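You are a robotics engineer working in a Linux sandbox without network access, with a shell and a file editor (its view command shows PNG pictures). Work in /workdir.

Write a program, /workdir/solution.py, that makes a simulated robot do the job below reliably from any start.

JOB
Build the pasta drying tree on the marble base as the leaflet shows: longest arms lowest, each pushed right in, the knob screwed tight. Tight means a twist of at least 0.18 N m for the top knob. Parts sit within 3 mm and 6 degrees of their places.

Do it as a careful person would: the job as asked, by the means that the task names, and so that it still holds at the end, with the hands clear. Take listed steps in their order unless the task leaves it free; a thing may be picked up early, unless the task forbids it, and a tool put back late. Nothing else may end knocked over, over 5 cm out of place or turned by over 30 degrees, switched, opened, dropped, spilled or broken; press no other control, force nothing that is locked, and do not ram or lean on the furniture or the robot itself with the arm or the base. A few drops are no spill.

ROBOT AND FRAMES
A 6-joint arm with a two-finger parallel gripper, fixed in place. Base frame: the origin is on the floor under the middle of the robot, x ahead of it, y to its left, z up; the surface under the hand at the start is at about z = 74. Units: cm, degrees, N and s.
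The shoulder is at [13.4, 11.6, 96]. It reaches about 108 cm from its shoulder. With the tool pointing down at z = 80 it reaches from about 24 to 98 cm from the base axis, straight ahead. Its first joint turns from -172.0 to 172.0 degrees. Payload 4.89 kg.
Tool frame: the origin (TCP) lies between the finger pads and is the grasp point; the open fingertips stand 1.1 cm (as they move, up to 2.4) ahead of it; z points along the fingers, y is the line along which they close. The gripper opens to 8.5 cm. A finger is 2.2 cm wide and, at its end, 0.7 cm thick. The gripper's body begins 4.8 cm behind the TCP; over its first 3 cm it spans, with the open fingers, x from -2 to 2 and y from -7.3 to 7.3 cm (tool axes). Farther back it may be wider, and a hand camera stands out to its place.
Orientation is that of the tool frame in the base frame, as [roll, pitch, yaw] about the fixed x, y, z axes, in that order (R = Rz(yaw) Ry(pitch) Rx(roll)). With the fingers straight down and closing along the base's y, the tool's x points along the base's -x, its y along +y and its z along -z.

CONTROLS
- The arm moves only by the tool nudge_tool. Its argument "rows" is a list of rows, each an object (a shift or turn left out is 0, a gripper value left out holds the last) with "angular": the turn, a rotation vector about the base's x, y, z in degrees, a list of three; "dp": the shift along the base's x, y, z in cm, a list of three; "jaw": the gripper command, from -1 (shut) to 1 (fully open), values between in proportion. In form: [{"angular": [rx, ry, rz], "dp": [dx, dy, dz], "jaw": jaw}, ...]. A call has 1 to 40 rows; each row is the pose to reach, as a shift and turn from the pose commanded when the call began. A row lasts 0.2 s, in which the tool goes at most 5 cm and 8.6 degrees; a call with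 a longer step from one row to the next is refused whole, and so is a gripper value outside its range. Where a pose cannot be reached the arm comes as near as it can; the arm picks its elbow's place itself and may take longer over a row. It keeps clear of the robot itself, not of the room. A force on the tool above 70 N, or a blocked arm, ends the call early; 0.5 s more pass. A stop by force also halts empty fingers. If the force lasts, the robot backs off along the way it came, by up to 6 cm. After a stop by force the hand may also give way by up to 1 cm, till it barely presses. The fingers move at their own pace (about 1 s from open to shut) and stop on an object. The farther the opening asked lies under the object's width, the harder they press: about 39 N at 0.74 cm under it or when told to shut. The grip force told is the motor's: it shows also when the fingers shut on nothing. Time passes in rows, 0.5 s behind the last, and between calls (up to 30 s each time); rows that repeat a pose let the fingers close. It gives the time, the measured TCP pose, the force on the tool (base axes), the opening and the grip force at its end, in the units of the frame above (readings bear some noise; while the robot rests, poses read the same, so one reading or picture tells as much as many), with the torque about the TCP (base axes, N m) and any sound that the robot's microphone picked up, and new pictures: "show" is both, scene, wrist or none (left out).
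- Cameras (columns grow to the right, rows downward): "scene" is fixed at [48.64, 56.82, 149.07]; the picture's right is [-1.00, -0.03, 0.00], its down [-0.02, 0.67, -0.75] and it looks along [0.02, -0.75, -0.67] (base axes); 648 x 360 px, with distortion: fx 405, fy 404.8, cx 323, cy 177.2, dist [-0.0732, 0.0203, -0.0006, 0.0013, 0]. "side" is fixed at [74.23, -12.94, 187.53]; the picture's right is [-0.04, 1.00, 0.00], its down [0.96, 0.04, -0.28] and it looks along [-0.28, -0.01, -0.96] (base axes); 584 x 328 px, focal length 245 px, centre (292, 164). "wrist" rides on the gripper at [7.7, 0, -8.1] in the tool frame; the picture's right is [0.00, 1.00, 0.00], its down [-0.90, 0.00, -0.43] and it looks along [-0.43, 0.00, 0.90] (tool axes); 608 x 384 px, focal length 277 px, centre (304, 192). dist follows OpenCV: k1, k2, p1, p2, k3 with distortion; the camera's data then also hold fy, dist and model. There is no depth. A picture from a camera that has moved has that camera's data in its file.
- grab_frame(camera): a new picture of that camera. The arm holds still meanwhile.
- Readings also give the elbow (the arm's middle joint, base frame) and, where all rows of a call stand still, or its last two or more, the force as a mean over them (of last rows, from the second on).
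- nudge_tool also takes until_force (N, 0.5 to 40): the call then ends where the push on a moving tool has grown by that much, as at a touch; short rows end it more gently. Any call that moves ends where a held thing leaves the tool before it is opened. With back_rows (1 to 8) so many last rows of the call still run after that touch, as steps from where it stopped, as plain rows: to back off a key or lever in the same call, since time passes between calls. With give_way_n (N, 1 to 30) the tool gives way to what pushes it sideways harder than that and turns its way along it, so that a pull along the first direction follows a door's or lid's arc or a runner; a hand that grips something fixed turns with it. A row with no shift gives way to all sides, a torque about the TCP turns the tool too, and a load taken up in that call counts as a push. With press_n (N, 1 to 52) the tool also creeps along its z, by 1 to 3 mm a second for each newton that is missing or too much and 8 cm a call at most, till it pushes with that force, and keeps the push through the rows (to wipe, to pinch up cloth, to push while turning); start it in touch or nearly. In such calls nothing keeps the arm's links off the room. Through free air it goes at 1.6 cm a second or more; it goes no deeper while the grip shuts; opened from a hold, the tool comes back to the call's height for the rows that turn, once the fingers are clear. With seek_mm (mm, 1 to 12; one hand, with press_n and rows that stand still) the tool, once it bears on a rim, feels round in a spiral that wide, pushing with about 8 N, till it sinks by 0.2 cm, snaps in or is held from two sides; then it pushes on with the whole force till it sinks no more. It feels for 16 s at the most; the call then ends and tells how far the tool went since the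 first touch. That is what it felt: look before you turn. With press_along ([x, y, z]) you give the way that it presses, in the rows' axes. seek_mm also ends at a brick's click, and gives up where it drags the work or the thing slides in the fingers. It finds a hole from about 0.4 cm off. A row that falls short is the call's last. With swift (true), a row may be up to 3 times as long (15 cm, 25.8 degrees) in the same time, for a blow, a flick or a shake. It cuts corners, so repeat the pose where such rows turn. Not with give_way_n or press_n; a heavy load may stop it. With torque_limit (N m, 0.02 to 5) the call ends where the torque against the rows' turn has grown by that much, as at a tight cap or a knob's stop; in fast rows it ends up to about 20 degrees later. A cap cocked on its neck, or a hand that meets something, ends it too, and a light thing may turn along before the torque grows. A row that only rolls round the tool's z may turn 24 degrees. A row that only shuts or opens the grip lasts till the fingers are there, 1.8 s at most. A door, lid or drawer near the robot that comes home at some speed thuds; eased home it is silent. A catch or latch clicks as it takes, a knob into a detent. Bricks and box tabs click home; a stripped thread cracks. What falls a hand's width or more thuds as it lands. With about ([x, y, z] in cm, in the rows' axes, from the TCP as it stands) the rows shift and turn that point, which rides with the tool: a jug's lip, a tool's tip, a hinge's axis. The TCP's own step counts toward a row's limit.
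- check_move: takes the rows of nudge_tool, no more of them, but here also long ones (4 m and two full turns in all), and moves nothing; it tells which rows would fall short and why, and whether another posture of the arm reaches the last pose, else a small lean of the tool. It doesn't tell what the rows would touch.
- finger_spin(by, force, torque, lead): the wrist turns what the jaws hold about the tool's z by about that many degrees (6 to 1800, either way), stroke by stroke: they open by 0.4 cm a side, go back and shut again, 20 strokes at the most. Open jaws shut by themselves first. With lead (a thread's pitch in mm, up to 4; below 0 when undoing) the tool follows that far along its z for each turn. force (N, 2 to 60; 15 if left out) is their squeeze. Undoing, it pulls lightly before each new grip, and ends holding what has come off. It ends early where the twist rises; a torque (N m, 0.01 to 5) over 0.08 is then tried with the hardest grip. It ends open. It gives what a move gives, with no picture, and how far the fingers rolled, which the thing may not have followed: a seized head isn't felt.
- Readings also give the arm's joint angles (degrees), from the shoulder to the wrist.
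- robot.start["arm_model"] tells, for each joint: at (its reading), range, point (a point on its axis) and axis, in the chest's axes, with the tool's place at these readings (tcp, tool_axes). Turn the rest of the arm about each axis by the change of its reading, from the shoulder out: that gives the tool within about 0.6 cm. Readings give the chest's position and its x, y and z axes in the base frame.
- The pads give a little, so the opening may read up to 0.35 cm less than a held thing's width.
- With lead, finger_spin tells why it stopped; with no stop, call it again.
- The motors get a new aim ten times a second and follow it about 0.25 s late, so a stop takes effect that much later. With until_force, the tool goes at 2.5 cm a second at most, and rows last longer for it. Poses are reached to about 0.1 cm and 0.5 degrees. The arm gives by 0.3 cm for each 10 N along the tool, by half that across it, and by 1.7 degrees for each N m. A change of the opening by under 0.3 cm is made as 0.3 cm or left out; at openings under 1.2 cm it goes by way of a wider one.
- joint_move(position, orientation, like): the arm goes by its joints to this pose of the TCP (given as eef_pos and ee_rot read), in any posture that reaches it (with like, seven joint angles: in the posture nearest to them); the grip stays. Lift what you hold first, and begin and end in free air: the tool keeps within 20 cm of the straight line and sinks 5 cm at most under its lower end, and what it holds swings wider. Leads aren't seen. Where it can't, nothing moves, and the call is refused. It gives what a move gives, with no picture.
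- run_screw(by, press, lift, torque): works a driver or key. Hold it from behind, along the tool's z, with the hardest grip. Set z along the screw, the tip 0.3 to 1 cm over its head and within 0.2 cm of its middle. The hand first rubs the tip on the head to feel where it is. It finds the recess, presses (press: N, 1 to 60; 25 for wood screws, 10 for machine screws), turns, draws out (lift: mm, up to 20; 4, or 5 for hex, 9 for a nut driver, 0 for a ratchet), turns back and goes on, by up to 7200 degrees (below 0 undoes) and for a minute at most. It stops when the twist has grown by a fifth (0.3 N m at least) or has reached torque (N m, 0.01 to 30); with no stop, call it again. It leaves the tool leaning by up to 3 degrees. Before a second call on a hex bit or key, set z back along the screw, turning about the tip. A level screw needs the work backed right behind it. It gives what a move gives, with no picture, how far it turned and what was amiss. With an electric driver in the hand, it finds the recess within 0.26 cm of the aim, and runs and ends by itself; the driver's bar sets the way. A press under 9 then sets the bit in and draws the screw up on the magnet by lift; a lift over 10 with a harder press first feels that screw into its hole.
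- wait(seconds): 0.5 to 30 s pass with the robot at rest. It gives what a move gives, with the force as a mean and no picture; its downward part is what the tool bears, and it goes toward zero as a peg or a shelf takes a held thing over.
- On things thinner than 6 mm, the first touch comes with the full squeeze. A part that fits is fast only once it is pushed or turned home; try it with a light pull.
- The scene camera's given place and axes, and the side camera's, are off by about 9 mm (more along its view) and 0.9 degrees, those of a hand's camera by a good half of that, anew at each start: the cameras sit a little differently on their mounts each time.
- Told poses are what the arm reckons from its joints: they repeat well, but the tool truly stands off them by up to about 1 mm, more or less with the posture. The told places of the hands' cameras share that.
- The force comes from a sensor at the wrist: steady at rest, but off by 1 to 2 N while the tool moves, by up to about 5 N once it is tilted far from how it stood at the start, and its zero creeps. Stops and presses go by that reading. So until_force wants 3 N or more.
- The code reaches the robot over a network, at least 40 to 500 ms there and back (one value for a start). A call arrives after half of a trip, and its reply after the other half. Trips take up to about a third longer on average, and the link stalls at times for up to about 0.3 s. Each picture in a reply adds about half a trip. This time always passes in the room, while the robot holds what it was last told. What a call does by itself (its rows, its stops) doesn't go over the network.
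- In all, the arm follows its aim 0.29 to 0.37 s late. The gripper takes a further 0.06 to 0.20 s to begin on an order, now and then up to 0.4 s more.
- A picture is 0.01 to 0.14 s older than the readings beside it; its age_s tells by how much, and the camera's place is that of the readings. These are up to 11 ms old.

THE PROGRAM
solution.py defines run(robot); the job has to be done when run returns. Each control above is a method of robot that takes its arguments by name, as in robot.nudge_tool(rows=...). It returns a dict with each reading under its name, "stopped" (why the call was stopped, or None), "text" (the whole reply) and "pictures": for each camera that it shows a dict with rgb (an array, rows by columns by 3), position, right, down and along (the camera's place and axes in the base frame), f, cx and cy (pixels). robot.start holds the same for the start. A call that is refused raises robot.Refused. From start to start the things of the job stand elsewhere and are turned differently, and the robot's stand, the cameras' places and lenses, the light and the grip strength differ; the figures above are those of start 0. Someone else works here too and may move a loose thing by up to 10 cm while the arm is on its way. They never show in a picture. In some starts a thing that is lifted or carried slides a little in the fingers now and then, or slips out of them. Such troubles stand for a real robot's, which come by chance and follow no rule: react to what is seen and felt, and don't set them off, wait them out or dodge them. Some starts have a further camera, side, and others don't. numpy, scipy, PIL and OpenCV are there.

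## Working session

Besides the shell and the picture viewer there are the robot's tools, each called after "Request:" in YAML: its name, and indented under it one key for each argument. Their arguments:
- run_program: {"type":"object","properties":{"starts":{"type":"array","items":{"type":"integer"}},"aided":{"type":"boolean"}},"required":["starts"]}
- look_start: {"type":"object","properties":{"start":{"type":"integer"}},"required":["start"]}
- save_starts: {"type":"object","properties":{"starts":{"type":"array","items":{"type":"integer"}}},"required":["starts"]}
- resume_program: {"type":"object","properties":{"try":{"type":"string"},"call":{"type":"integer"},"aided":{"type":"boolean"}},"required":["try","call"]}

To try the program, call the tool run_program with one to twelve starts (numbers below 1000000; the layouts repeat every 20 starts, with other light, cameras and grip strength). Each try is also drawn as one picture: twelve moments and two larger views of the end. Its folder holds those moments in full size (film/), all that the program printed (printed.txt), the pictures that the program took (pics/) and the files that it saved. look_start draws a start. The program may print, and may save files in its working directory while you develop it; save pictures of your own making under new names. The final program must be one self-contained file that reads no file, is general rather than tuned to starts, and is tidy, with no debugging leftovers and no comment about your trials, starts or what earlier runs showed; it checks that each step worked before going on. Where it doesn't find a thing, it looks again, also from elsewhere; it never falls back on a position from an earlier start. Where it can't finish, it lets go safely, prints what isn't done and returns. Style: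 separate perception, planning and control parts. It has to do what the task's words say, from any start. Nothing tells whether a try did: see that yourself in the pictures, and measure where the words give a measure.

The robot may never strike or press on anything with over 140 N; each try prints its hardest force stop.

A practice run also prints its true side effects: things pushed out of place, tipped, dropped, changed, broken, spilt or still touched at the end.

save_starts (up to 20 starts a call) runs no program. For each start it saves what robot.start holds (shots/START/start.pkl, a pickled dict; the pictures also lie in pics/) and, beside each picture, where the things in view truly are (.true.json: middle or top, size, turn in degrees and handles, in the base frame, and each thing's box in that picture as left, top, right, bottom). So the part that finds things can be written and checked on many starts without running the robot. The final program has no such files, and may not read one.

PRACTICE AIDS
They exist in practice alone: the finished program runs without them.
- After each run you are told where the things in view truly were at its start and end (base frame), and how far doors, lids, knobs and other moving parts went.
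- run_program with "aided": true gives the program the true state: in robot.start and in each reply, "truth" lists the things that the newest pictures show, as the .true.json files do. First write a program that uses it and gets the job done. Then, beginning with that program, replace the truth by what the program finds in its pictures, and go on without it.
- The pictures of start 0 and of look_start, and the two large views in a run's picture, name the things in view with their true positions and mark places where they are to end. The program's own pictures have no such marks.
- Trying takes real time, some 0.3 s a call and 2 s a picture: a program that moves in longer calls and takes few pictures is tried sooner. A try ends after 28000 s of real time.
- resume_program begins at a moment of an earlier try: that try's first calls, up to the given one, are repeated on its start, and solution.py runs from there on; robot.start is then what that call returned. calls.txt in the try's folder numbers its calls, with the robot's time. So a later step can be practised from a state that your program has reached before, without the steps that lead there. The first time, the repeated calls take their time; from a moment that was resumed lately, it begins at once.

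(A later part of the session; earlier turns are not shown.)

```bash
cd /workdir && cat src/a2c_find.py
```

```text
# ---- Finding things in a survey ----

CELL = 0.25
Layer = namedtuple("Layer", "wood bright warm red")


class TopView:
    """Several pictures laid over one another on level planes, cell by cell."""

    def __init__(self, views, frame, half_sizes, screens=()):
        self.views, self.frame, self.screens = views, frame, screens
        self.x, self.y = np.meshgrid(*[np.arange(-half, half, CELL) for half in half_sizes])
        self.maps, self.layers = [], {}
        for view in views:
            hand, cast = view.hand_mask(12), view.hand_camera.cast
            warm, bright = warmth(view.smooth) - cast, brightness(view.smooth)
            grey = (warm > -0.1) & (warm < 0.3) & ~hand
            grey[:, :120] = grey[:, -120:] = False
            bright -= np.percentile(bright[grey], 30) if grey.any() else 0
            red = np.log((view.smooth[..., 0] + 8) / (view.smooth[..., 1] + 8)) - cast / 2
            ground = cv2.morphologyEx(np.where(hand, 0, bright), cv2.MORPH_OPEN, np.ones((45, 45)))
            tint, glare = ramp(warm, 0.0, 0.12), ramp(view.smooth[..., 0], 215, 240)
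            wood = np.max([ramp(warm, 0.18, 0.32), ramp(bright - ground, 0.15, 0.4) * np.maximum(tint, glare),
                           tint * glare, ramp(view.smooth[..., 0], 245, 253)], 0)
            maps = np.float32(np.dstack([wood, bright, warm, red]))
            maps[hand] = np.nan
            self.maps.append(maps)

    def cells(self, height):
        return place(self.frame, np.dstack([self.x, self.y, np.full_like(self.x, height)]))

    def layer(self, height):
        """How the cells look at this height above the table, to the pictures that show them."""
        if height not in self.layers:
            cells, total, count, least = self.cells(height), 0, 0, np.nan
            for view, maps in zip(self.views, self.maps):
                seen = cv2.remap(maps, np.float32(view.project(cells)), None, cv2.INTER_LINEAR,
                                 borderValue=(np.nan,) * 4)
                shown = np.isfinite(seen[..., 0])
                for screen in self.screens:
                    shown[shown] = ~screen.hides(cells[shown], view.camera[:3, 3])
                total = total + np.where(shown[..., None], seen, 0)
                count, least = count + shown, np.fmin(least, np.where(shown, seen[..., 0], np.nan))
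            wood, *others = np.float32(np.moveaxis(total, -1, 0) / np.maximum(count, 1))
            self.layers[height] = Layer(np.float32(np.nan_to_num(least) + wood ** 2) / 2, *others)
        return self.layers[height]

    def point(self, index, height):
        return place(self.frame, [self.x.flat[index], self.y.flat[index], height])

    def pick(self, image, local):
        """The image's values at points in this view's own frame."""
        column, row = (np.clip(np.rint((local[..., i] - axis.flat[0]) / CELL).astype(int), 0, image.shape[1 - i] - 1)
                       for i, axis in enumerate((self.x, self.y)))
        return image[row, column]

    def within(self, solid, margin):
        """The cells that lie within the margin of a solid, at the height of its middle."""
        return solid.distance(self.cells(solid.frame[2, 3] - self.frame[2, 3])) < margin


def ring_mean(image, inner, outer):
    reach = np.arange(-int(outer / CELL), int(outer / CELL) + 1) * CELL
    radius = np.hypot(reach, reach[:, None])
    kernel = np.float32((radius >= inner) & (radius <= outer))
    return cv2.filter2D(np.float32(image), -1, kernel / kernel.sum())


def find_marble(top):
    """The pose of the white disc that is brighter than the table all round."""
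    layer = top.layer(MARBLE.length)
    white = cv2.GaussianBlur(np.minimum(layer.bright, 0.7), (0, 0), 1.5)
    steps = [np.minimum(np.roll(white, inner, (0, 1)) - np.roll(white, outer, (0, 1)), 0.3)
             for out in heading(np.arange(0, 360, 15))[:, :2] / CELL
             for inner, outer in [np.rint([out * (MARBLE.radius - 0.8), out * (MARBLE.radius + 1.5)]).astype(int)]]
    score = np.mean(steps, 0) - ring_mean(np.abs(layer.warm), 0, MARBLE.radius - 1)
    return upright(top.point(score.argmax(), MARBLE.length / 2)) if score.max() > 0.1 else None


def find_leaflet(top):
    """The leaflet's frame, from the bright edges of its sheet; the top view's x points away from the robot."""
    heights = (0.0, 4.0, 9.0, 14.0)
    layers = [cv2.GaussianBlur(top.layer(height).bright, (0, 0), 1.0) for height in heights]
    half = LEAFLET_WIDTH / 2
    edge = [(0, (0, y), (1, 0)) for y in np.linspace(2 - half, half - 2, 12)]
    edge += [(level, (height * LEAFLET_DEPTH / LEAFLET_HEIGHT, side * half), (0, -side))
             for level, height in enumerate(heights) for side in (1, -1) if level]

    def score(places, reach):
        ahead, left = heading(places[:, 2])[:, :2], heading(places[:, 2] + 90)[:, :2]
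        total = 0
        for level, (x, y), (dx, dy) in edge:
            inside, outside = (top.pick(layers[level], places[:, :2] + (x + d * dx) * ahead + (y + d * dy) * left)
                               for d in (reach, -reach))
            total += np.clip(inside - outside, -0.3, 0.3)
        return total / len(edge)

    places = box_corners(top.x[0, ::5], top.y[::5, 0], np.arange(-60, 61, 3))
    best = places[score(places, 1.3).argmax()]
    places = best + box_corners(*[np.arange(-2, 2.1, 0.25)] * 2, np.arange(-4, 4.1, 0.5))
    scores = score(places, 0.5)
    x, y, yaw = places[scores.argmax()]
    return top.frame @ upright((x, y, 0), yaw) if scores.max() > 0.12 else None


def pair_of_edges(image, apart, length):
    """How well two edges run along the rows, with a plain stretch inside each, round each half-centimetre cell."""
    step = cv2.blur(np.roll(image, 1, 0) - np.roll(image, -1, 0), (15, 1))
    edges = cv2.blur(np.minimum(np.linalg.norm(step, axis=-1), 0.25), (int(2 * length), 1))
    return sum(np.roll(edges, side * int(apart), 0) - np.roll(edges, side * int(apart - 4), 0) / 2 for side in (1, -1))


def find_table(top, rod):
    """The table as a slab with its x pointing away from the robot: the best rectangle of edges round the rod."""
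    layer, reach, found = top.layer(0.0), np.arange(-90, 90, 0.5), []
    looks = np.dstack([layer.bright, 2 * layer.warm])
    middle = place(inverse(top.frame), rod[:3, 3]) * (1, 1, 0)
    for yaw in np.arange(-45.0, 45.0):
        turned = top.pick(looks, middle + reach[:, None, None] * heading(yaw) + reach[:, None] * heading(yaw + 90))
        score = (pair_of_edges(turned, TABLE_DEPTH, TABLE_WIDTH)
                 + pair_of_edges(turned.transpose(1, 0, 2), TABLE_WIDTH, TABLE_DEPTH).T)
        score[np.hypot(reach, reach[:, None]) > 32] = 0
        found.append((score.max(), yaw, *reach[list(np.unravel_index(score.argmax(), score.shape))]))
    _, yaw, x, y = max(found)
    return Solid(top.frame @ upright(middle, yaw) @ pose((x, y, -2)), (TABLE_DEPTH / 2, TABLE_WIDTH / 2, 2.0))


def peaks(score, least, count):
    """The flat indices of the highest local maxima."""
    found = np.flatnonzero((score > least) & (score == cv2.dilate(score, np.ones((9, 9)))))
    return found[np.argsort(-score.flat[found])][:count]


def wrong_colour(kind, layer):
    """From 0 to 1, how badly the wood round each cell suits a sleeve, hub or knob of this kind."""
    paleness = ring_mean(layer.bright - 2 * layer.red, 0.8, kind.radius - 0.4)
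    return ramp(paleness, *((-0.25, 0.25) if kind.dark else (-0.05, -0.55)))


def standing_candidates(top, kind, allowed):
    """Places where a sleeve, hub or knob may stand on the table, as (score, part)."""
    head, foot = top.layer(2.6 if kind is KNOB else kind.length), top.layer(1.0)
    score = np.minimum(ring_mean(head.wood, 0.8, kind.radius - 0.25), ring_mean(foot.wood, 0, kind.radius - 0.3) + 0.2)
    around = [ring_mean(wood, kind.radius + 0.3, kind.radius + 1.0) for wood in (head.wood, foot.wood + 0.1)]
    score -= np.minimum(*around) + wrong_colour(kind, head)
    return [(score.flat[index], Part(kind, upright(top.point(index, kind.length / 2))))
            for index in peaks(np.float32(score * allowed), 0.25, 6)]


def lying_candidates(top, kind, height, allowed):
    """Places where a level arm may have its axis at this height, as (score, part)."""
    layer = top.layer(height)
    body, looks = layer.wood * ramp(layer.warm, 0.85, 0.65), np.dstack([layer.bright, layer.warm])
    rows, columns = np.indices(body.shape, np.float32)
    steps = np.arange(-kind.length / 2 - 1.4, kind.length / 2 + 1.5, 0.1)
    best, yaws = np.zeros((2, *body.shape), np.float32)
    for yaw in np.arange(0, 180, 2.0):
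        along, across = heading(yaw)[:2] / CELL, heading(yaw + 90)[:2] * (kind.radius + 0.4) / CELL
        flanks = [cv2.remap(looks, np.float32(columns + side * across[0]), np.float32(rows + side * across[1]),
                            cv2.INTER_LINEAR) for side in (-1, 1)]
        brighter, warmer = np.moveaxis(looks - flanks, -1, 0)
        ridge = np.float32(body * ramp((brighter + 0.7 * np.abs(warmer)).min(0), 0.0, 0.25) - 0.45)
        kernel, cells = np.zeros((81, 81), np.float32), np.rint(40 + steps[:, None] * along).astype(int)
        np.add.at(kernel, (cells[:, 1], cells[:, 0]), np.where(np.abs(steps) < kind.length / 2, 0.1, -0.1))
        score = cv2.filter2D(ridge, -1, kernel) / (0.55 * kind.length + 1.26)
        yaws[score > best] = yaw + azimuth(top.frame[:3, 0])
        best = np.maximum(best, score)
    return [(best.flat[index], Part(kind, lying(top.point(index, height), yaws.flat[index])))
            for index in peaks(best * allowed, 0.3, 36)]


def outline_scores(view, kind, frame, shifts):
    """How well the picture's edges run along the outline of a shape, for each shift in pixels."""
    samples = contour(kind, place(inverse(frame), view.camera[:3, 3]))
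    points, tangents, _ = np.split(samples[samples[:, 9] != HOLE], (3, 6), 1)
    pixels = view.project(place(frame, points))
    x, y = unit(view.project(place(frame, points + 0.01 * tangents)) - pixels + 1e-9).T
    ways = cv2.remap(view.edge_ways, np.float32(pixels + shifts[:, None]), None, cv2.INTER_LINEAR)
    return dot(ways, np.float32(np.c_[x * x - y * y, 2 * x * y])).mean(1)


def tumbled_candidates(top, kind, allowed, known):
    """Poses in which a sleeve, hub or knob may rest anyhow, as (score, part).

    Its outline is tried with every slope, tile by tile, wherever there is wood that is no known part."""
    low, high = sorted((kind.radius, kind.length / 2))
    middles = np.vstack([top.cells(height)[::2, ::2][wood[::2, ::2] > 0.5]
                         for height in np.arange(low - 0.1, high + 2.7, 0.5) for layer in [top.layer(height)]
                         for wood in [(ring_mean(layer.wood, 0, 1.0) - wrong_colour(kind, layer) / 2) * allowed]])
    for part in known:
        middles = middles[part.solid().distance(middles) > 0.7]
    step = 10 if kind.slender else 20
    slopes = [upright(0, yaw)[:3, :3] @ turn(0, tilt, 0) for tilt in range(0, 181 if kind is KNOB else 101, step)
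              for yaw in np.linspace(0, 360, int(360 * heading(tilt)[1] / step) + 1, endpoint=False)]
    found, tiles = [], np.floor(middles[:, :2] / 10) @ (1, 100)
    for tile in np.unique(tiles):
        here = middles[tiles == tile]
        middle = here.mean(0)
        views = [view for view in top.views if in_sight(view, here[::len(here) // 20 + 1], top.screens).mean() > 0.6]
        if len(views) > 1:
            scores = np.mean([[outline_scores(view, kind, pose(middle, slope), shifts) for slope in slopes]
                              for view in views for shifts in [view.project(here) - view.project(middle)]], 0)
            found += [(scores[i].max(), Part(kind, pose(here[scores[i].argmax()], slopes[i])))
                      for i in np.argsort(-scores.max(1))[:3]]
    return sorted(found, key=lambda each: -each[0])[:30]


def find_racks(top, parts, allowed):
    """Low boxes over the wide patches of wood that are no parts."""
    wood = (top.layer(0.5).wood > 0.5) & allowed
    for part in parts:
        if part.kind.family != "arm":
            wood &= ~top.within(part.solid(), 0.7)
    wood = cv2.morphologyEx(np.uint8(wood), cv2.MORPH_CLOSE, np.ones((3, 3)))
    wood = cv2.morphologyEx(wood, cv2.MORPH_OPEN, cv2.getStructuringElement(cv2.MORPH_ELLIPSE, (17, 17)))
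    racks = []
    for outline in cv2.findContours(wood, cv2.RETR_EXTERNAL, cv2.CHAIN_APPROX_NONE)[0]:
        (x, y), (length, width), yaw = cv2.minAreaRect(outline)
        frame = top.frame @ upright((top.x.flat[0] + x * CELL, top.y.flat[0] + y * CELL, 0), yaw)
        racks.append(Solid(frame, (length * CELL / 2 + 0.3, width * CELL / 2 + 0.3, RACK_HEIGHT)))
    return racks


def overlap(one, other):
    line = place(one.pose, np.linspace(-0.5, 0.5, 20)[:, None] * one.kind.length * UP)
    return np.mean(other.solid().distance(line) < 0.05) > 0.2


def confirmed(top, candidates, kinds, known, askew):
    """The known parts and the best candidates that the pictures bear out, as many of each kind as are listed."""
    ranked, parts = [], list(known)
    for score, part in candidates:
        if not any(overlap(part, other) for other in known):
            found = fit_resting(part, top.views, top.screens, (6, 4, 3, 2) if askew else (4, 3, 2), askew)
            merit = (found.outer if part.kind in ARMS else max(found.outer, found.overall)) + score / 2
            part = Part(part.kind, found.pose)
            if found.outer > 0.5 and merit > (0.85 if askew else 1.0) and looks_right(part, top.views, top.screens):
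                ranked.append((merit, part))
    for _, part in sorted(ranked, key=lambda each: -each[0]):
        if (part.kind in missing(kinds, parts)
                and not any(overlap(part, other) or overlap(other, part) for other in parts)):
            parts.append(part)
    return parts


def missing(kinds, parts):
    """The kinds of which there are fewer parts than are listed."""
    return [kind for kind in dict.fromkeys(kinds) if sum(part.kind is kind for part in parts) < kinds.count(kind)]


def find_parts(top, kinds, allowed, expected):
    """The loose parts of these kinds that are as expected or as laid out."""
    candidates = [(0.9, part) for part in expected]
    for kind in missing(kinds, []):
        candidates += (lying_candidates(top, kind, RACK_HEIGHT, allowed) if kind in ARMS
                       else standing_candidates(top, kind, allowed))
    return confirmed(top, candidates, kinds, [], False)


def find_fallen(top, kinds, allowed, known):
    """The known parts, and those of the others that are found in any pose."""
    candidates, free = [], allowed & ~np.any([top.within(part.solid(), 0) for part in known], 0)
    for kind in missing(kinds, known):
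        if kind not in ARMS:
            candidates += tumbled_candidates(top, kind, allowed, known)
            continue
        for height in (0.5, 1.3, RACK_HEIGHT, 2.9):
            candidates += [(score, Part(kind, part.pose @ pose(0, turn(0, slope, 0))))
                           for score, part in lying_candidates(top, kind, height, free) for slope in (0, 14, -14)]
    return confirmed(top, candidates, kinds, known, True)
```

```bash
cd /workdir && cat src/a5_job.py
```

```text
# ======================================================================================
# The job
# ======================================================================================

class Scout:
    """Looks round with the hand camera and finds out where everything is."""

    def __init__(self, arm, scene_camera):
        self.arm = arm
        self.site = None
        self.rounds = 0
        self.home = shifted(arm.pose, max(TABLE + 40 - arm.pose[2, 3], 0) * UP)
        eye, sight = np.array(scene_camera["position"]), np.array(scene_camera["along"])
        middle = eye + sight * (TABLE - eye[2]) / sight[2]
        self.area = upright(middle, azimuth(middle - SHOULDER))  # the fixed camera is aimed at the table

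    def airspace(self, height):
        """The room below this height over the table, where anything may stand."""
        ahead = self.area[:3, 0]
        return Solid(upright(SHOULDER * (1, 1, 0) + 140 * ahead, azimuth(ahead)), (100, 200, TABLE + height))

    def overview(self, distance, height):
        """Pictures of the whole table, each time from other places. The arm stays above the height."""
        arm, views = self.arm, []
        self.rounds += 1
        arm.jaw = WIDEST
        known, high = self.site.solids() if self.site else [], [self.airspace(height)]
        tilts, yaws = np.arange(-20, 56, 5), np.arange(0, 360, 10)
        side = np.sign(place(inverse(self.area), arm.pose[:3, 3])[1])
        for i, along in enumerate((48, 36, 22, 8, -8, -22, -36, -48)):
            spot = place(self.area, (-8 if i % 2 else 14, side * along + 4 * (self.rounds % 3 - 1), 0))
            poses = viewpoints(spot, distance, yaws, tilts)
            twist = joints_for(poses)[:, 5] + 100 * side * np.sign(along)
            costs = np.abs(np.tile(tilts, len(yaws)) - 17) + 0.15 * np.abs(twist)
            goal = cheapest(poses, costs, arm.balls(), known + high)
            if goal is not None:
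                arm.go(goal, known + high if views or not known else known)
                views.append(arm.look())
        return views

    def close_ups(self, shoulder):
        """Pictures of the top of the rod from all round."""
        arm, views = self.arm, []
        for yaw in azimuth(SHOULDER - shoulder) + np.arange(135, -141, -55):
            goal = cheapest(viewpoints(shoulder, 10, [yaw], [-20], 110), [0], arm.balls(), [self.airspace(29)], -1.5)
            if goal is not None:
                arm.go(goal, [self.airspace(27)])
                views.append(arm.look())
        arm.move(shifted(arm.pose, 4 * UP))
        return views

    def round_the_tree(self):
        """Pictures of the tree from several sides."""
        arm, site, views = self.arm, self.site, []
        arm.jaw = WIDEST
        middle = place(site.rod, -9 * UP)
        turns, tilts = np.arange(-20, 21, 10), np.arange(20, 61, 10)
        costs = np.abs(box_corners(turns, tilts) - (0, 50)).sum(1)
        for yaw in azimuth(middle - SHOULDER) + np.array([-120, -40, 40, 120]):
            goal = cheapest(viewpoints(middle, 32, yaw + turns, tilts), costs, arm.balls(), site.solids(), 2.9)
            if goal is not None:
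                arm.go(goal, site.solids())
                views.append(arm.look())
        return views

    def calibrate(self, views):
        """Learns the camera's place and colour cast, until the site is known."""
        if not self.site:
            greys = [warmth(view.smooth[60:230:4, 200:400:4]) for view in views[:8]]
            self.arm.hand_camera.cast, self.arm.hand_camera.error = float(np.median(greys)), calibrate(views)

    def find_rod(self, marble, views):
        """The rod's frame, or None, from a rough pose of the marble. Adds the pictures that it takes to the views."""
        site = self.site
        if site and marble_has_stayed(site, views):
            return site.rod
        if marble is None:
            return None
        if site and PALE_HUB not in site.to_do():  # the top hub hides the rod
            return shifted(site.rod, (fit_marble(marble, views).pose - site.marble.pose)[:3, 3] * (1, 1, 0))
        close = self.close_ups(fit_marble(marble, views).pose[:3, 3] + ROD_SHOULDER * UP)
        views += close
        self.calibrate(views)
        middle = fit_marble(marble, views).pose[:2, 3]
        guess = upright((*middle, TABLE + MARBLE.length / 2 + ROD_SHOULDER), azimuth(site.rod[:3, 0]) if site else 0)
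        return fit_rod(guess, close, 0.5, range(-45, 45, 5))

    def find_site(self, views):
        """Finds the table, the leaflet and the rod."""
        top = TopView(list(views), self.area, (60, 85))
        leaflet, rod = find_leaflet(top), self.find_rod(find_marble(top), views)
        if rod is None or leaflet is None and not self.site:
            raise Trouble("the marble base with its rod, or the leaflet, was not found")
        if not self.site:
            self.site = Site(find_table(top, rod), leaflet, rod)
            self.area = shifted(self.site.table.frame, self.site.table.half[2] * UP)
        self.site.rod, self.site.leaflet = rod, self.site.leaflet if leaflet is None else leaflet

    def take_stock(self, views, thorough):
        """Finds the racks and the loose parts, if thorough also fallen ones. Returns whether all parts are there."""
        site, kinds = self.site, self.site.to_do()
        top = TopView(views, self.area, np.add(site.table.half[:2], 4), site.screens())
        allowed = top.within(Solid(self.area, site.table.half), -1.0)
        site.loose = find_parts(top, kinds, allowed, site.loose)
        if thorough:
            site.loose = find_fallen(top, kinds, allowed, site.loose)
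        site.racks = find_racks(top, site.loose, allowed)
        return len(site.loose) == len(kinds)

    def explore(self):
        """Finds everything anew, with a second, closer round of pictures if a part is missing."""
        if not self.rounds:
            self.arm.move(self.home)
        views = self.overview(50, 29)
        self.calibrate(views)
        self.find_site(views)
        if not self.take_stock(views, thorough=False):
            self.take_stock(views + self.overview(36, 13), thorough=True)


class Builder:
    """Builds the tree step by step."""

    PATIENCE = 8  # setbacks in a row, without a part built in between
    TIGHT = 0.26  # N m
    WINDING = 1500  # the degrees that the knob needs at least to come down on the stack
    # Where a hole is felt for, round by round: above and beside a measured socket, and in rings round the stud.
    SOCKET_SPOTS = ([(0.07, 0), (0.23, 0), (-0.1, 0), (0.07, 0.17), (0.07, -0.17), (-0.27, 0)],
                    [(0.07, 0), (0.39, 0), (0.23, 0.16), (0.23, -0.16), (-0.12, 0.16), (-0.12, -0.16), (0.55, 0),
                     (0.39, 0.16), (0.39, -0.16), (-0.44, 0), (0.7, 0)])
    STUD_SPOTS = [[(0, 0), *(radius * heading(np.arange(0, 360, step))[:, :2])]
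                  for radius, step in ((0.15, 60), (0.3, 30))]

    def __init__(self, robot):
        self.arm = Arm(robot)
        self.scout = Scout(self.arm, robot.start["pictures"]["scene"])
        self.wound, self.tight = 0.0, False  # how far the knob has been turned, and whether it is tight
        self.doubtful = []  # built arms that could be neither seen nor felt to be right in

    @property
    def site(self):
        return self.scout.site

    def go(self, goal):
        self.arm.go(goal, self.site.solids())

    def look_from(self, tools):
        views = []
        for tool in tools:
            self.go(tool)
            views.append(self.arm.look())
        return views

    # ---- Taking and leaving parts ----

    def locate(self, part, hover):
        """The present pose of a loose part; one that lies or has fallen is also looked at from the side."""
        arm, site = self.arm, self.site
        arm.jaw = jaw_gap(part.kind)
        asides = np.array([hover @ pose((0, side, -1)) for side in (5, -5)])
        aside = cheapest(asides, -asides[:, 2, 3], hand_balls(arm.jaw), site.solids())
        views = self.look_from([hover] if aside is None or part.stands and not part.has_fallen else [aside, hover])
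        found = fit_resting(part, views, site.screens(), (10, 6, 4, 2, 2), askew=len(views) > 1)
        if found.outer < 0.6 or not looks_right(Part(part.kind, found.pose), views, site.screens()):
            site.loose.remove(part)
            raise Trouble(f"the {part.kind.name} is not where it was")
        return found.pose

    def close_on(self, part, tool):
        """Comes in from the pose where the part was looked at, and grips it."""
        arm = self.arm
        arm.move(backed(tool, HOVER / 2))
        if arm.feel(tool, 0.5, 7):
            if offset(tool, arm.pose)[2] < -0.3:
                arm.move(backed(tool, HOVER))
                raise Trouble(f"the fingers met something on their way to the {part.kind.name}")
            arm.move(backed(arm.pose, 0.1))
        arm.grip(part)

    def take(self, plan, replan):
        """Looks at the part from close by, grips it and lifts it. Returns the plan that it came to."""
        arm, part = self.arm, plan.part
        for _ in range(6):
            seen = self.locate(part, backed(plan.pick @ plan.grip, HOVER))
            change, had_fallen = offset(part.pose, seen), part.has_fallen
            plan.pick, part.pose = seen @ inverse(part.pose) @ plan.pick, seen
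            if (np.linalg.norm(change[:3]) > 0.8 or np.linalg.norm(change[3:]) > 4 or part.has_fallen > had_fallen
                    or not passable(pick_path(plan.pick @ plan.grip), part.kind, self.site.solids(part))):
                plan = replan(part)
                if plan is None:
                    break
                continue
            try:
                self.close_on(Part(part.kind, plan.pick), plan.pick @ plan.grip)
                arm.move(shifted(arm.pose, 2 * UP), shifted(arm.pose, LIFT * UP), step=1.5)
            except Slipped:
                continue
            self.site.loose.remove(part)
            return plan
        raise Trouble(f"the {part.kind.name} could not be picked up")

    def measure_held(self, views):
        held = self.arm.held
        seen = fit_held(held.kind, held.pose, views)
        if seen is None:
            raise Trouble(f"the {held.kind.name} has swung round in the fingers")
        held.pose = seen

    def check_room(self, path, solids):
        if not passable(path, self.arm.held.kind, solids):
            raise Trouble(f"there is no room with the {self.arm.held.kind.name} as it sits in the hand")

    def put_down(self, spot):
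        """Lowers the held part onto a spot below it, and lets go where it comes to rest."""
        arm, kind = self.arm, self.arm.held.kind
        spot = min(like_poses(kind, spot, 3), key=lambda each: np.linalg.norm(offset(arm.load, each)[3:]))
        rest = arm.tool_for(spot)
        self.check_room(pick_path(rest), self.site.solids())
        arm.move(shifted(rest, (arm.pose - rest)[2, 3] * UP))
        if not arm.feel(shifted(rest, 1.2 * UP), 0.5, 7):
            arm.feel(shifted(rest, -0.1 * UP), 0.12, 4)
        self.site.loose.append(Part(kind, spot))
        arm.release(kind)

    def put_away(self):
        """Leaves whatever is in the hand on a free spot of the table. It comes from high up, as it may dangle."""
        arm = self.arm
        for spot in places_to_leave(self.site, arm.held, arm.pose) if arm.held else ():
            with suppress(Trouble):
                self.go(shifted(arm.tool_for(spot), (LIFT + arm.held.kind.length) * UP))
                self.put_down(spot)
            if not arm.held:
                return
        if arm.held:
            raise Trouble(f"no place was found for the {arm.held.kind.name}")

    def bring_within_reach(self):
        """Moves the parts that could not be taken straight to their seats when their turn comes."""
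        site, arm = self.site, self.arm
        for _ in range(8):
            for part, planner in moves_ahead(site, arm.pose):
                plan = planner(part)
                if plan:
                    spot = self.take(plan, planner).put
                    self.measure_held(self.look_from([shifted(arm.tool_for(spot), LIFT * UP)]))
                    self.put_down(spot)
                    break
            else:
                return

    def find_hole(self, aim, axes, depth, spots):
        """Feels for a hole with the held part: at these spots, and close round any where it begins to go in.

        The axes' z is the way in. Returns what the part lacks to the aim once it is in, else None."""
        def tool(spot, gap):
            return arm.tool_for(shifted(aim, axes @ (*spot, -gap)))

        arm, spots, gap, least = self.arm, list(spots), depth + 1.0, depth - 0.15
        while spots:
            spot = spots.pop(0)
            arm.move(tool(spot, gap))
            touched = arm.feel(tool(spot, -0.8), 0.1, 3)
            lack = (aim - arm.load)[:3, 3] @ axes[:, 2]
            if touched and lack < depth / 2:
                return lack
            gap = max(lack, depth) + 0.4
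            arm.move(tool(spot, gap), step=0.5)
            if not touched:
                break
            if lack < least:
                spots[:0], least = spot + 0.1 * heading([0, 180, 90, 270])[:, :2], lack - 0.1
        arm.move(tool((0, 0), depth + STAND_OFF))
        return None

    # ---- Sleeves, hubs and the knob. A seat is a pose in the rod's frame. ----

    def height_over(self, seat):
        return (self.arm.load - self.site.rod @ seat)[2, 3]

    def over_stud(self, seat):
        """Measures the rod and the held part against each other, and sets the part over the stud."""
        site, arm = self.site, self.arm
        views = self.look_from(rod_lookouts(site.rod, arm.tool_for(site.rod @ seat)))
        self.measure_held(views)
        rod = fit_rod(site.rod, views, 0.5, held=arm.held.solid(0.1))
        if rod is None:
            raise Trouble("the rod is not where it was")
        site.rod = rod
        self.check_room(put_path(arm.held.kind, rod, rod @ seat, inverse(arm.held.pose)), site.solids())
        above = arm.tool_for(entry(arm.held.kind, rod, rod @ seat, STAND_OFF))
        arm.move(climb(arm.pose, above), above, above)

    def onto_rod(self, seat):
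        """Lowers the held sleeve or hub until it is past the rod's shoulder; it feels round if it has to."""
        arm = self.arm
        for _ in range(3):
            self.over_stud(seat)
            start = arm.pose
            deep = shifted(start, -(STAND_OFF + STUD.length + 0.75) * UP)
            if arm.feel(shifted(deep, -0.6 * UP), 0.1, 4) and arm.pose[2, 3] > deep[2, 3]:
                arm.seek(12)
            if arm.pose[2, 3] < deep[2, 3] + 0.15:
                return
            arm.move(shifted(arm.pose, (start[2, 3] + 1.0 - arm.pose[2, 3]) * UP), step=0.5)
        raise Trouble(f"the {arm.held.kind.name} does not go onto the rod")

    def slide_down(self, seat):
        """Lowers the held sleeve or hub down the rod. Returns whether it is felt to land at its seat."""
        arm = self.arm
        self.onto_rod(seat)
        if self.height_over(seat) > 0.8:
            arm.feel(shifted(arm.pose, (0.6 - self.height_over(seat)) * UP), 0.5, 22)
        landed = arm.feel(shifted(arm.pose, (-0.7 - self.height_over(seat)) * UP), 0.1, 10)
        return landed and abs(self.height_over(seat)) < 0.3

    def thread(self, seat):
        """Builds in the held sleeve or hub."""
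        site, arm, kind = self.site, self.arm, self.arm.held.kind
        lookout = backed(arm.tool_for(site.rod @ seat), HOVER)
        try:
            felt = self.slide_down(seat)
            arm.release(kind)
        except Slipped:  # it may have slid home by itself
            felt = False
            arm.set_jaw(jaw_gap(kind))
        found = fit_on_rod(site, Part(kind, seat), self.look_from([lookout]))
        change = offset(site.rod @ seat, found.pose)
        seen = found.outer > 0.4 and abs(change[2]) < 0.3
        if not (felt or seen):
            raise Trouble(f"the {kind.name} does not sit where it belongs")
        site.built.append(Part(kind, seat @ upright(0, seen * change[5])))

    def set_knob(self, seat):
        """Sets the held knob on the stud, and keeps hold of it."""
        site = self.site
        for spots in self.STUD_SPOTS:
            self.over_stud(seat)
            aim = entry(KNOB, site.rod, site.rod @ seat, -KNOB_MOUTH)
            if self.find_hole(aim, leaning(0, 0), KNOB_MOUTH, spots) is not None:
                site.built.append(Part(KNOB, seat))
                self.wound = 0.0
                return
        raise Trouble("the knob does not go onto the stud")

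    def return_to_knob(self, knob):
        site, arm = self.site, self.arm
        tool = shifted(site.rod @ knob.pose @ grip_at(KNOB, 0), 0.3 * UP)
        arm.jaw = jaw_gap(KNOB)
        self.go(backed(tool, HOVER))
        self.close_on(site.in_room(knob), tool)

    def wind(self):
        """Screws the knob down. If it binds too soon, its thread has caught askew: it is undone and begun again."""
        arm = self.arm
        try:
            for _ in range(8):
                rolled, binds = arm.spin(1800, self.TIGHT)
                self.wound += rolled
                self.tight = binds and self.wound > self.WINDING
                if self.tight:
                    return
                if binds:
                    self.wound = max(self.wound - arm.spin(-self.wound - 90, 1.0)[0], 0.0)
            raise Trouble("the knob does not get tight")
        finally:
            arm.release(KNOB)

    def tighten(self):
        """Tightens the knob that sits on the stud; one that has come off counts as loose again."""
        knob, = self.site.built_in("knob")
        try:
            if not self.arm.held:
                self.return_to_knob(knob)
            self.wind()
        except Slipped:
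            self.site.built.remove(knob)
            raise

    # ---- Arms ----

    def measure_socket(self, seat):
        """Measures the held arm and the hub. Returns the seat as it is seen, at the height that the stack gives it."""
        site, arm, kind = self.site, self.arm, self.arm.held.kind
        hub, views = site.hub_for(kind), self.look_from(socket_lookouts(site, site.rod @ seat, arm.held))
        self.measure_held(views)
        found = fit_hub(site, hub, views, [Part(kind, view.tool @ arm.held.pose).solid(0.1) for view in views])
        if found.outer > 0.5:
            return levelled(inverse(site.rod) @ found.pose @ inverse(hub.pose) @ seat, seat[2, 3])
        if marble_has_stayed(site, views):
            return seat
        raise Trouble(f"the {hub.kind.name} is not where it was")

    def push_in(self, seat):
        """Sets the held arm into its socket."""
        site, arm, kind = self.site, self.arm, self.arm.held.kind
        for spots in self.SOCKET_SPOTS:
            part = Part(kind, self.measure_socket(seat))
            aim = site.rod @ part.pose
            self.check_room(put_path(kind, site.rod, aim, inverse(arm.held.pose)), site.solids())
            self.go(arm.tool_for(entry(kind, site.rod, aim, STAND_OFF)))
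            lack = self.find_hole(aim, lying(0, azimuth(aim[:3, 2]))[:3, :3], SOCKET_DEPTH, spots)
            if lack is not None:
                site.built.append(part)
                arm.release(kind)
                self.push_home(part, [arm.look()], felt=-0.25 < lack < 0.12)
                return
        raise Trouble(f"the {kind.name} does not go into its socket")

    def seen_lack(self, part, views):
        """What a built arm lacks to its seat in these pictures, or None if it isn't seen. Notes the way it points."""
        site = self.site
        found = fit_in_socket(site, part, views)
        if not found.support[FLANK] > 0.4:
            return None
        ends = [place(frame, -part.kind.length / 2 * UP) for frame in (inverse(site.rod) @ found.pose, part.pose)]
        part.pose = upright(0, azimuth(ends[0]) - azimuth(ends[1])) @ part.pose
        return -offset(site.rod @ part.pose, found.pose)[2]

    def push_on(self, part, grip, lack):
        """Takes hold of a built arm, lifts it level so that it cannot bind, and pushes. Returns how far it went."""
        site, arm, kind = self.site, self.arm, part.kind
        seat = site.rod @ part.pose
        hanging = sagging(kind, seat, lack)
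        arm.jaw = REGRIP_GAP
        self.go(backed(hanging @ grip, HOVER))
        try:
            self.close_on(Part(kind, hanging), hanging @ grip)
        except Slipped:
            site.built.remove(part)
            raise Trouble(f"the {kind.name} is not in its socket") from None
        try:
            arm.move(arm.tool_for(backed(seat, lack + 0.1)), step=0.2)
            arm.feel(arm.tool_for(backed(seat, -1.0)), 0.1, 3)
            return lack + offset(seat, arm.load)[2]
        finally:
            arm.release(kind)

    def push_home(self, part, views, felt=True):
        """Returns whether a built arm is right in. It is pushed on until it is seen so, or goes no farther."""
        for _ in range(3):
            lack = self.seen_lack(part, views)
            if felt and lack is not None and lack < 0.2:
                return True
            grip = plan_regrip(self.site, part)
            if grip is None:
                break
            if self.push_on(part, grip, np.clip(lack or 0, 0, 1.2)) < 0.15:
                return True
            views, felt = [self.arm.look()], True
        return False

    def inspect(self):
        """Looks the finished tree over."""
        self.doubtful = self.site.built_in("arm")
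        views = self.scout.round_the_tree()
        self.doubtful = [part for part in self.doubtful if not self.push_home(part, views)]

    # ---- The whole ----

    def step(self, kind):
        """Fetches a part of this kind and builds it in."""
        site, arm = self.site, self.arm
        parts = next_choice(site, kind)
        plan = parts and plan_part(site, parts, arm.pose)
        if not plan:
            raise Trouble(f"no {kind.name} was found within reach")
        plan = self.take(plan, lambda seen: plan_part(site, [seen], arm.pose))
        build_in = self.push_in if kind in ARMS else self.set_knob if kind is KNOB else self.thread
        build_in(inverse(site.rod) @ plan.put)

    def to_do(self):
        return self.site.to_do() if self.site else LEAFLET_STEPS

    def carry_on(self):
        """Looks round, and does all that is left to do."""
        self.put_away()
        self.scout.explore()
        self.bring_within_reach()
        while self.to_do():
            self.step(self.to_do()[0])
        if not self.tight:
            self.tighten()
        self.inspect()

    def build(self):
        setbacks = []
        while setbacks.count(len(self.to_do())) < self.PATIENCE:
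            try:
                self.carry_on()
                break
            except (Trouble, ValueError) as trouble:
                print(f"Setback: {trouble}.")
                setbacks.append(len(self.to_do()))
        if self.site:
            with suppress(Trouble):
                self.put_away()
            with suppress(Trouble):
                self.go(self.scout.home)

    def left_undone(self):
        return ([f"a {kind.name} is not built in" for kind in self.to_do()]
                + [f"a {part.kind.name} may not be right in" for part in self.doubtful]
                + ["the knob is not tight"] * (not self.tight))


def run(robot):
    builder = Builder(robot)
    builder.build()
    undone = builder.left_undone()
    print("Not done: " + "; ".join(undone) + "." if undone else "The tree is built and its knob is tight.")
```

```bash
cd /workdir && cat src/a0_base.py src/a1_things.py src/a4_control.py
```

```text
"""Builds the pasta drying tree on its marble base.

The hand camera surveys the table. Then, in the leaflet's order, each part is looked at again,
gripped, measured in the hand against the rod or its socket, and put in under a force limit.
Sections: geometry, things, perception, planning, control, job. Units: cm, degrees, N.
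"""
from collections import namedtuple
from contextlib import suppress
from dataclasses import dataclass
from functools import cached_property, partial
from itertools import islice, product

import cv2
import numpy as np
from scipy.optimize import least_squares
from scipy.spatial.transform import Rotation


class Trouble(Exception):
    """A step did not work."""


class Slipped(Trouble):
    """The hand has lost its part."""


# ======================================================================================
# Geometry. A pose is a 4 x 4 matrix.
# ======================================================================================

UP = np.array([0.0, 0.0, 1.0])


def unit(v):
    return np.asarray(v, float) / np.linalg.norm(v, axis=-1, keepdims=True)


def dot(a, b):
    return np.sum(a * b, -1)


def heading(degrees):
    """The level unit vector with this azimuth."""
    a = np.radians(degrees)
    return np.stack([np.cos(a), np.sin(a), np.zeros_like(a)], -1)


def azimuth(v):
    return np.degrees(np.arctan2(v[1], v[0]))


def wrap(angle, period=360.0):
    return (angle + period / 2) % period - period / 2


def turn(*vector):
    """The rotation matrix of a rotation vector."""
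    return Rotation.from_rotvec(vector, degrees=True).as_matrix()


def turn_vector(matrix):
    return Rotation.from_matrix(matrix).as_rotvec(degrees=True)


def pose(position=(0, 0, 0), rotation=np.eye(3)):
    result = np.eye(4)
    result[:3, :3], result[:3, 3] = rotation, position
    return result


def inverse(frame):
    return pose(-frame[:3, :3].T @ frame[:3, 3], frame[:3, :3].T)


def place(frame, points):
    """Points given in the frame, in the frame's parent."""
    return np.asarray(points) @ frame[:3, :3].T + frame[:3, 3]


def shifted(frame, shift):
    return pose(frame[:3, 3] + shift, frame[:3, :3])


def backed(frame, distance):
    """The frame drawn back along its own z."""
    return frame @ pose(-distance * UP)


def nudged(frame, change):
    """The frame shifted by change[:3] and turned by change[3:], both in its own axes."""
    return frame @ pose(change[:3], turn(*change[3:]))


def offset(frame, other):
    """The change that nudges the frame onto the other."""
    step = inverse(frame) @ other
    return np.r_[step[:3, 3], turn_vector(step[:3, :3])]


def upright(position, yaw=0.0):
    return pose(position, turn(0, 0, yaw))


def lying(position, yaw):
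    """A frame whose z is level at this azimuth and whose x points up."""
    return pose(position, np.c_[UP, np.cross(heading(yaw), UP), heading(yaw)])


def swung(frame, axis, height):
    """The frame moved to this height, with its z swung onto an axis that is close to it."""
    return pose((*frame[:2, 3], height), turn(*np.degrees(np.cross(frame[:3, 2], unit(axis)))) @ frame[:3, :3])


def levelled(frame, height):
    return swung(frame, frame[:3, 2] * (1, 1, 0), height)


def leaning(yaw, tilt):
    """Tool axes with the camera side toward yaw and the fingers tilted that way from straight down."""
    return turn(0, 0, yaw) @ np.diag([1.0, -1.0, -1.0]) @ turn(0, tilt, 0)


def box_corners(*spans):
    return np.array(list(product(*spans)), float)


# ======================================================================================
# Things: the robot's hand and the parts of the kit.
# ======================================================================================

TABLE, TABLE_DEPTH, TABLE_WIDTH = 74.0, 55.0, 120.0
WIDEST = 8.53
CAMERA_MOUNT = pose([7.69, 0.0, -8.11], turn(0, -25.5, 0) @ turn(0, 0, 90))


def fingertip(opening):
    """How far the fingertips stand ahead of the TCP."""
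    return 1.1 + np.sqrt(5.7 ** 2 - (opening / 2 - 0.6) ** 2) - 4.37


@dataclass(frozen=True, eq=False)
class Kind:
    """A turned shape about the z axis, with its origin in its middle."""
    name: str
    family: str
    profile: np.ndarray  # (radius, z) from bottom to top
    dark: bool = False

    @property
    def length(self):
        return 2 * self.profile[-1, 1]

    @property
    def radius(self):
        return self.profile[:, 0].max()

    @property
    def slender(self):
        return self.length > 5 * self.radius

    @property
    def sockets(self):
        """The azimuths of a hub's sockets; the faces of its square bore lie at 0, 90, ..."""
        return [yaw + 45 * self.dark for yaw in range(0, 360, 90) if self.family == "hub"]


def mirrored(length, *end):
    """The profile of a shape with two like ends, each given as (radius, distance from the end)."""
    half = np.array(end) - (0, length / 2)
    return np.r_[half, half[::-1] * (1, -1)]


SLEEVE_END = (1.5, 0), (1.5, 0.5), (1.2, 1.4)
LONG_SLEEVE = Kind("long sleeve", "sleeve", mirrored(10.0, *SLEEVE_END))
SHORT_SLEEVE = Kind("short sleeve", "sleeve", mirrored(3.6, *SLEEVE_END))
PALE_HUB = Kind("pale hub", "hub", mirrored(2.4, (2.65, 0), (2.8, 0.15)))
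DARK_HUB = Kind("dark hub", "hub", PALE_HUB.profile, dark=True)
ARMS = LONG_ARM, MEDIUM_ARM, SHORT_ARM = [Kind(f"{size} arm", "arm", mirrored(length, (0.35, 0), (0.5, 0.15)))
                                          for size, length in (("long", 16.0), ("medium", 13.0), ("short", 10.0))]
KNOB = Kind("knob", "knob", np.array([(1.15, -2.02), (1.15, -0.57), (1.7, 0.03), (1.7, 0.93), (1.18, 1.53),
                                      (0.05, 2.02)]), dark=True)
STUD = Kind("stud", "base", np.array([(0.3, -0.69), (0.3, 0.5), (0.25, 0.62), (0.15, 0.69)]))
MARBLE = Kind("marble base", "base", mirrored(2.4, (8.3, 0), (8.5, 0.2)))

LEAFLET_STEPS = ([LONG_SLEEVE, PALE_HUB] + [LONG_ARM] * 4 + [SHORT_SLEEVE, DARK_HUB] + [MEDIUM_ARM] * 4
                 + [SHORT_SLEEVE, PALE_HUB] + [SHORT_ARM] * 4 + [KNOB])

SQUARE_BORE, ROUND_BORE, SOCKET_WIDTH, SOCKET_DEPTH = 0.86, 1.2, 1.05, 2.0
KNOB_MOUTH = 0.69  # how deep the stud goes into the knob before the thread takes
DROOP = 3.0  # of an arm in its socket
ROD_WIDTH, THREAD_PITCH = 0.8, 1.0  # the pitch in mm
ROD_SHOULDER = 25.5  # above the middle of the marble
RACK_HEIGHT = 2.09  # of an arm's axis above the table
LEAFLET_WIDTH, LEAFLET_HEIGHT, LEAFLET_DEPTH = 42.0, 26.7, 13.0


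@dataclass
class Solid:
    """A box (three half sizes) or a cylinder along z (radius and half length)."""
    frame: np.ndarray
    half: tuple

    def distance(self, points):
        local = np.abs((points - self.frame[:3, 3]) @ self.frame[:3, :3])
        if len(self.half) == 2:
            local = np.stack([np.hypot(local[..., 0], local[..., 1]), local[..., 2]], -1)
        over = local - self.half
        return np.linalg.norm(np.maximum(over, 0), axis=-1) + np.minimum(over.max(-1), 0)

    def hides(self, points, eye):
        """Which points lie in or behind the solid, as seen from the eye."""
        start, way = place(inverse(self.frame), eye), (points - eye) @ self.frame[:3, :3] + 1e-9
        half = np.array(self.half)[[-len(self.half), 1 if len(self.half) == 3 else 0, -1]]
        one, other = (half - start) / way, (-half - start) / way
        enters, leaves = np.minimum(one, other).max(-1), np.maximum(one, other).min(-1)
        if len(self.half) == 2:
            square = dot(way[..., :2], way[..., :2])
            middle = -(way[..., :2] @ start[:2]) / square
            root = np.sqrt(np.maximum(middle ** 2 - (start[:2] @ start[:2] - half[0] ** 2) / square, 0))
            enters, leaves = np.maximum(enters, middle - root), np.minimum(leaves, middle + root)
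        return np.maximum(enters, 0) < np.minimum(leaves, 1)


@dataclass(eq=False)
class Part:
    kind: Kind
    pose: np.ndarray

    @property
    def centre(self):
        return self.pose[:3, 3]

    @property
    def stands(self):
        return abs(self.pose[2, 2]) > 0.997

    @property
    def has_fallen(self):
        """Whether it rests otherwise than it was laid out."""
        if self.kind in ARMS:
            return abs(self.centre[2] - TABLE - RACK_HEIGHT) > 0.15
        return abs(self.centre[2] - TABLE - self.kind.length / 2) > 0.4 or not self.stands

    def solid(self, margin=0.0):
        return Solid(self.pose, (self.kind.radius + margin, self.kind.length / 2 + margin))


def leaflet_solids(frame, margin):
    """The leaning sheet and the prop behind it; the frame lies mid on its lower edge, x toward the prop."""
    lean = np.degrees(np.arctan2(LEAFLET_DEPTH, LEAFLET_HEIGHT))
    sheet = frame @ pose([LEAFLET_DEPTH / 2, 0, LEAFLET_HEIGHT / 2], turn(0, lean, 0))
    half = np.array([0.2, LEAFLET_WIDTH / 2, np.hypot(LEAFLET_DEPTH, LEAFLET_HEIGHT) / 2])
    return [Solid(sheet, half + margin), Solid(sheet @ pose([6, 0, -3]), half + (6, 0, -3) + margin),
            Solid(frame @ pose([10, 0, 0]), half * (0, 1, 0) + (10, 0, 0.5) + margin)]

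# ======================================================================================
# Control: moves, the gripper and pictures.
# ======================================================================================

class Arm:
    """Drives the robot, and keeps track of where its tool is and what it holds."""

    def __init__(self, robot):
        self.robot = robot
        self.reply = robot.start
        self.pose = self.measured()  # as commanded
        self.readings = 1  # on how many readings that pose rests
        self.jaw = WIDEST
        self.held = None  # the part in the hand, with its pose in the tool frame
        self.hand_camera = HandCamera()

    def measured(self):
        return pose(self.reply["eef_pos"], Rotation.from_euler("xyz", self.reply["ee_rot"], degrees=True).as_matrix())

    @property
    def opening(self):
        return self.reply["grip_width"]

    @property
    def stopped(self):
        return self.reply["stopped"] or ""

    @property
    def load(self):
        """The pose of the held part."""
        return self.pose @ self.held.pose

    def tool_for(self, frame):
        """The tool's pose that brings the held part to this pose."""
        return frame @ inverse(self.held.pose)

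    def balls(self):
        return carrying(self.held) if self.held else np.r_[hand_balls(self.opening), hand_balls(self.jaw)]

    def resume(self):
        """Takes up the pose at which the robot has ended a call by itself."""
        self.pose, self.readings = self.measured(), 1

    def call(self, control, **arguments):
        try:
            self.reply = control(**arguments)
        except self.robot.Refused as refusal:
            raise Trouble(f"the robot refused a call: {refusal}") from refusal

    def send(self, poses, **options):
        """Runs one row for each pose. Returns whether the move ended early, which only its options may allow."""
        while poses:
            rows = []
            for each in poses[:40]:
                swing = turn_vector(each[:3, :3] @ self.pose[:3, :3].T)
                if np.linalg.norm(swing) > 165:
                    break
                rows.append({"dp": (each - self.pose)[:3, 3].tolist(), "angular": swing.tolist(),
                             "jaw": float(np.clip(2 * self.jaw / WIDEST - 1, -1, 1))})
            self.call(self.robot.nudge_tool, rows=rows, **options)
            self.pose, poses = poses[len(rows) - 1], poses[len(rows):]
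            miss = offset(self.pose, self.measured())
            early = self.stopped or np.linalg.norm(miss[:3]) > 1.0 or np.linalg.norm(miss[3:]) > 3.0
            if early:
                self.resume()
            self.check_grip()
            if early and not options:
                raise Trouble(self.stopped or "the arm fell short of its aim")
            if early:
                return True
        return False

    def move(self, *goals, step=3.0, **options):
        """Goes straight from goal to goal, by at most step for each row."""
        if joint_room(joints_for(goals)).min() < -5:
            raise Trouble("the pose is out of reach")
        poses, last = [], self.pose
        for goal in goals:
            change = offset(last, goal)
            count = int(max(np.linalg.norm(change[:3]) / step, np.linalg.norm(change[3:]) / 6.0)) + 1
            poses += [nudged(last, change * (i + 1) / count) for i in range(count)]
            last = goal
        return self.send(poses, **options)

    def feel(self, goal, step, force):
        """Goes straight toward the goal until the force has grown by this much. Returns whether it has."""
        way = unit((goal - self.pose)[:3, 3] + 1e-9)
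        touched = self.move(goal, step=step, until_force=force)
        if "on the row's line" in self.stopped:
            self.pose = shifted(goal, way * ((self.pose - goal)[:3, 3] @ way))
        return touched

    def go(self, goal, solids):
        """Takes the tool to a pose by a way that is clear of the solids, with a short halt at each corner."""
        corners, poses = route(self.pose, goal, self.balls(), solids), [self.pose]
        for start, end in zip(corners, corners[1:]):
            if np.abs(end - start).max() < 0.01:
                continue
            way = forward(sweep(start, end, 0.4))[0]
            for here, onward in zip(way, way[1:]):
                change = offset(poses[-1], onward)
                if np.linalg.norm(change[:3]) > 4.8 or np.linalg.norm(change[3:]) > 8.3:
                    poses.append(here)
            poses += [way[-1]] * 2
        self.send(poses[1:])

    def seek(self, force):
        """Feels round for a hole straight below, and pushes what is held into it."""
        self.send([self.pose] * 2, press_n=force, press_along=[0, 0, -1], seek_mm=2)
        self.resume()

    def spin(self, degrees, torque):
        """Screws what lies between the fingers. Returns how far they rolled, and whether the torque was reached."""
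        self.held = None
        self.call(self.robot.finger_spin, by=degrees, force=20, torque=torque, lead=THREAD_PITCH * np.sign(degrees))
        self.resume()
        self.jaw = self.opening
        if self.opening < KNOB.radius:
            raise Slipped("the knob is not between the fingers")
        return abs(self.reply["fingers rolled"]), "torque asked" in self.stopped

    def set_jaw(self, opening):
        self.jaw = opening
        self.send([self.pose])

    def grip(self, part):
        """Shuts the fingers on a part, whose pose is given in the room. They bring it to the middle between them."""
        self.set_jaw(0.0)
        tool = nudged(self.pose, offset(self.pose, self.measured()) * (1, 0, 1, 0, 1, 0))
        self.held = Part(part.kind, inverse(tool) @ part.pose)
        try:
            self.check_grip(0.82 if part.kind in ARMS else 0.65)
        except Slipped:
            self.release(part.kind)
            raise

    def check_grip(self, least=0.65):
        """The opening has to match the held part: at least this share of its width, at most about its diagonal."""
        if self.held:
            kind = self.held.kind
            share = self.opening / (2 * kind.radius)
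            if "left the tool" in self.stopped or not least < share < (1.25 if kind.slender else 1.6):
                self.held = None
                raise Slipped(f"the {kind.name} is not in the hand")

    def release(self, kind):
        """Opens the fingers and draws them back from a part of this kind."""
        self.held = None
        self.set_jaw(jaw_gap(kind))
        self.move(backed(self.pose, 2), backed(self.pose, HOVER), step=1.5)

    def look(self):
        """A picture from the hand camera, once the arm has settled. It also keeps the commanded pose from drifting."""
        self.call(self.robot.nudge_tool, rows=[{}], show="wrist")
        view = View(self.reply["pictures"]["wrist"], self.hand_camera, self.opening)
        self.readings = min(self.readings + 1, 8)
        self.pose = nudged(self.pose, offset(self.pose, view.tool) / self.readings)
        self.check_grip()
        return view
```

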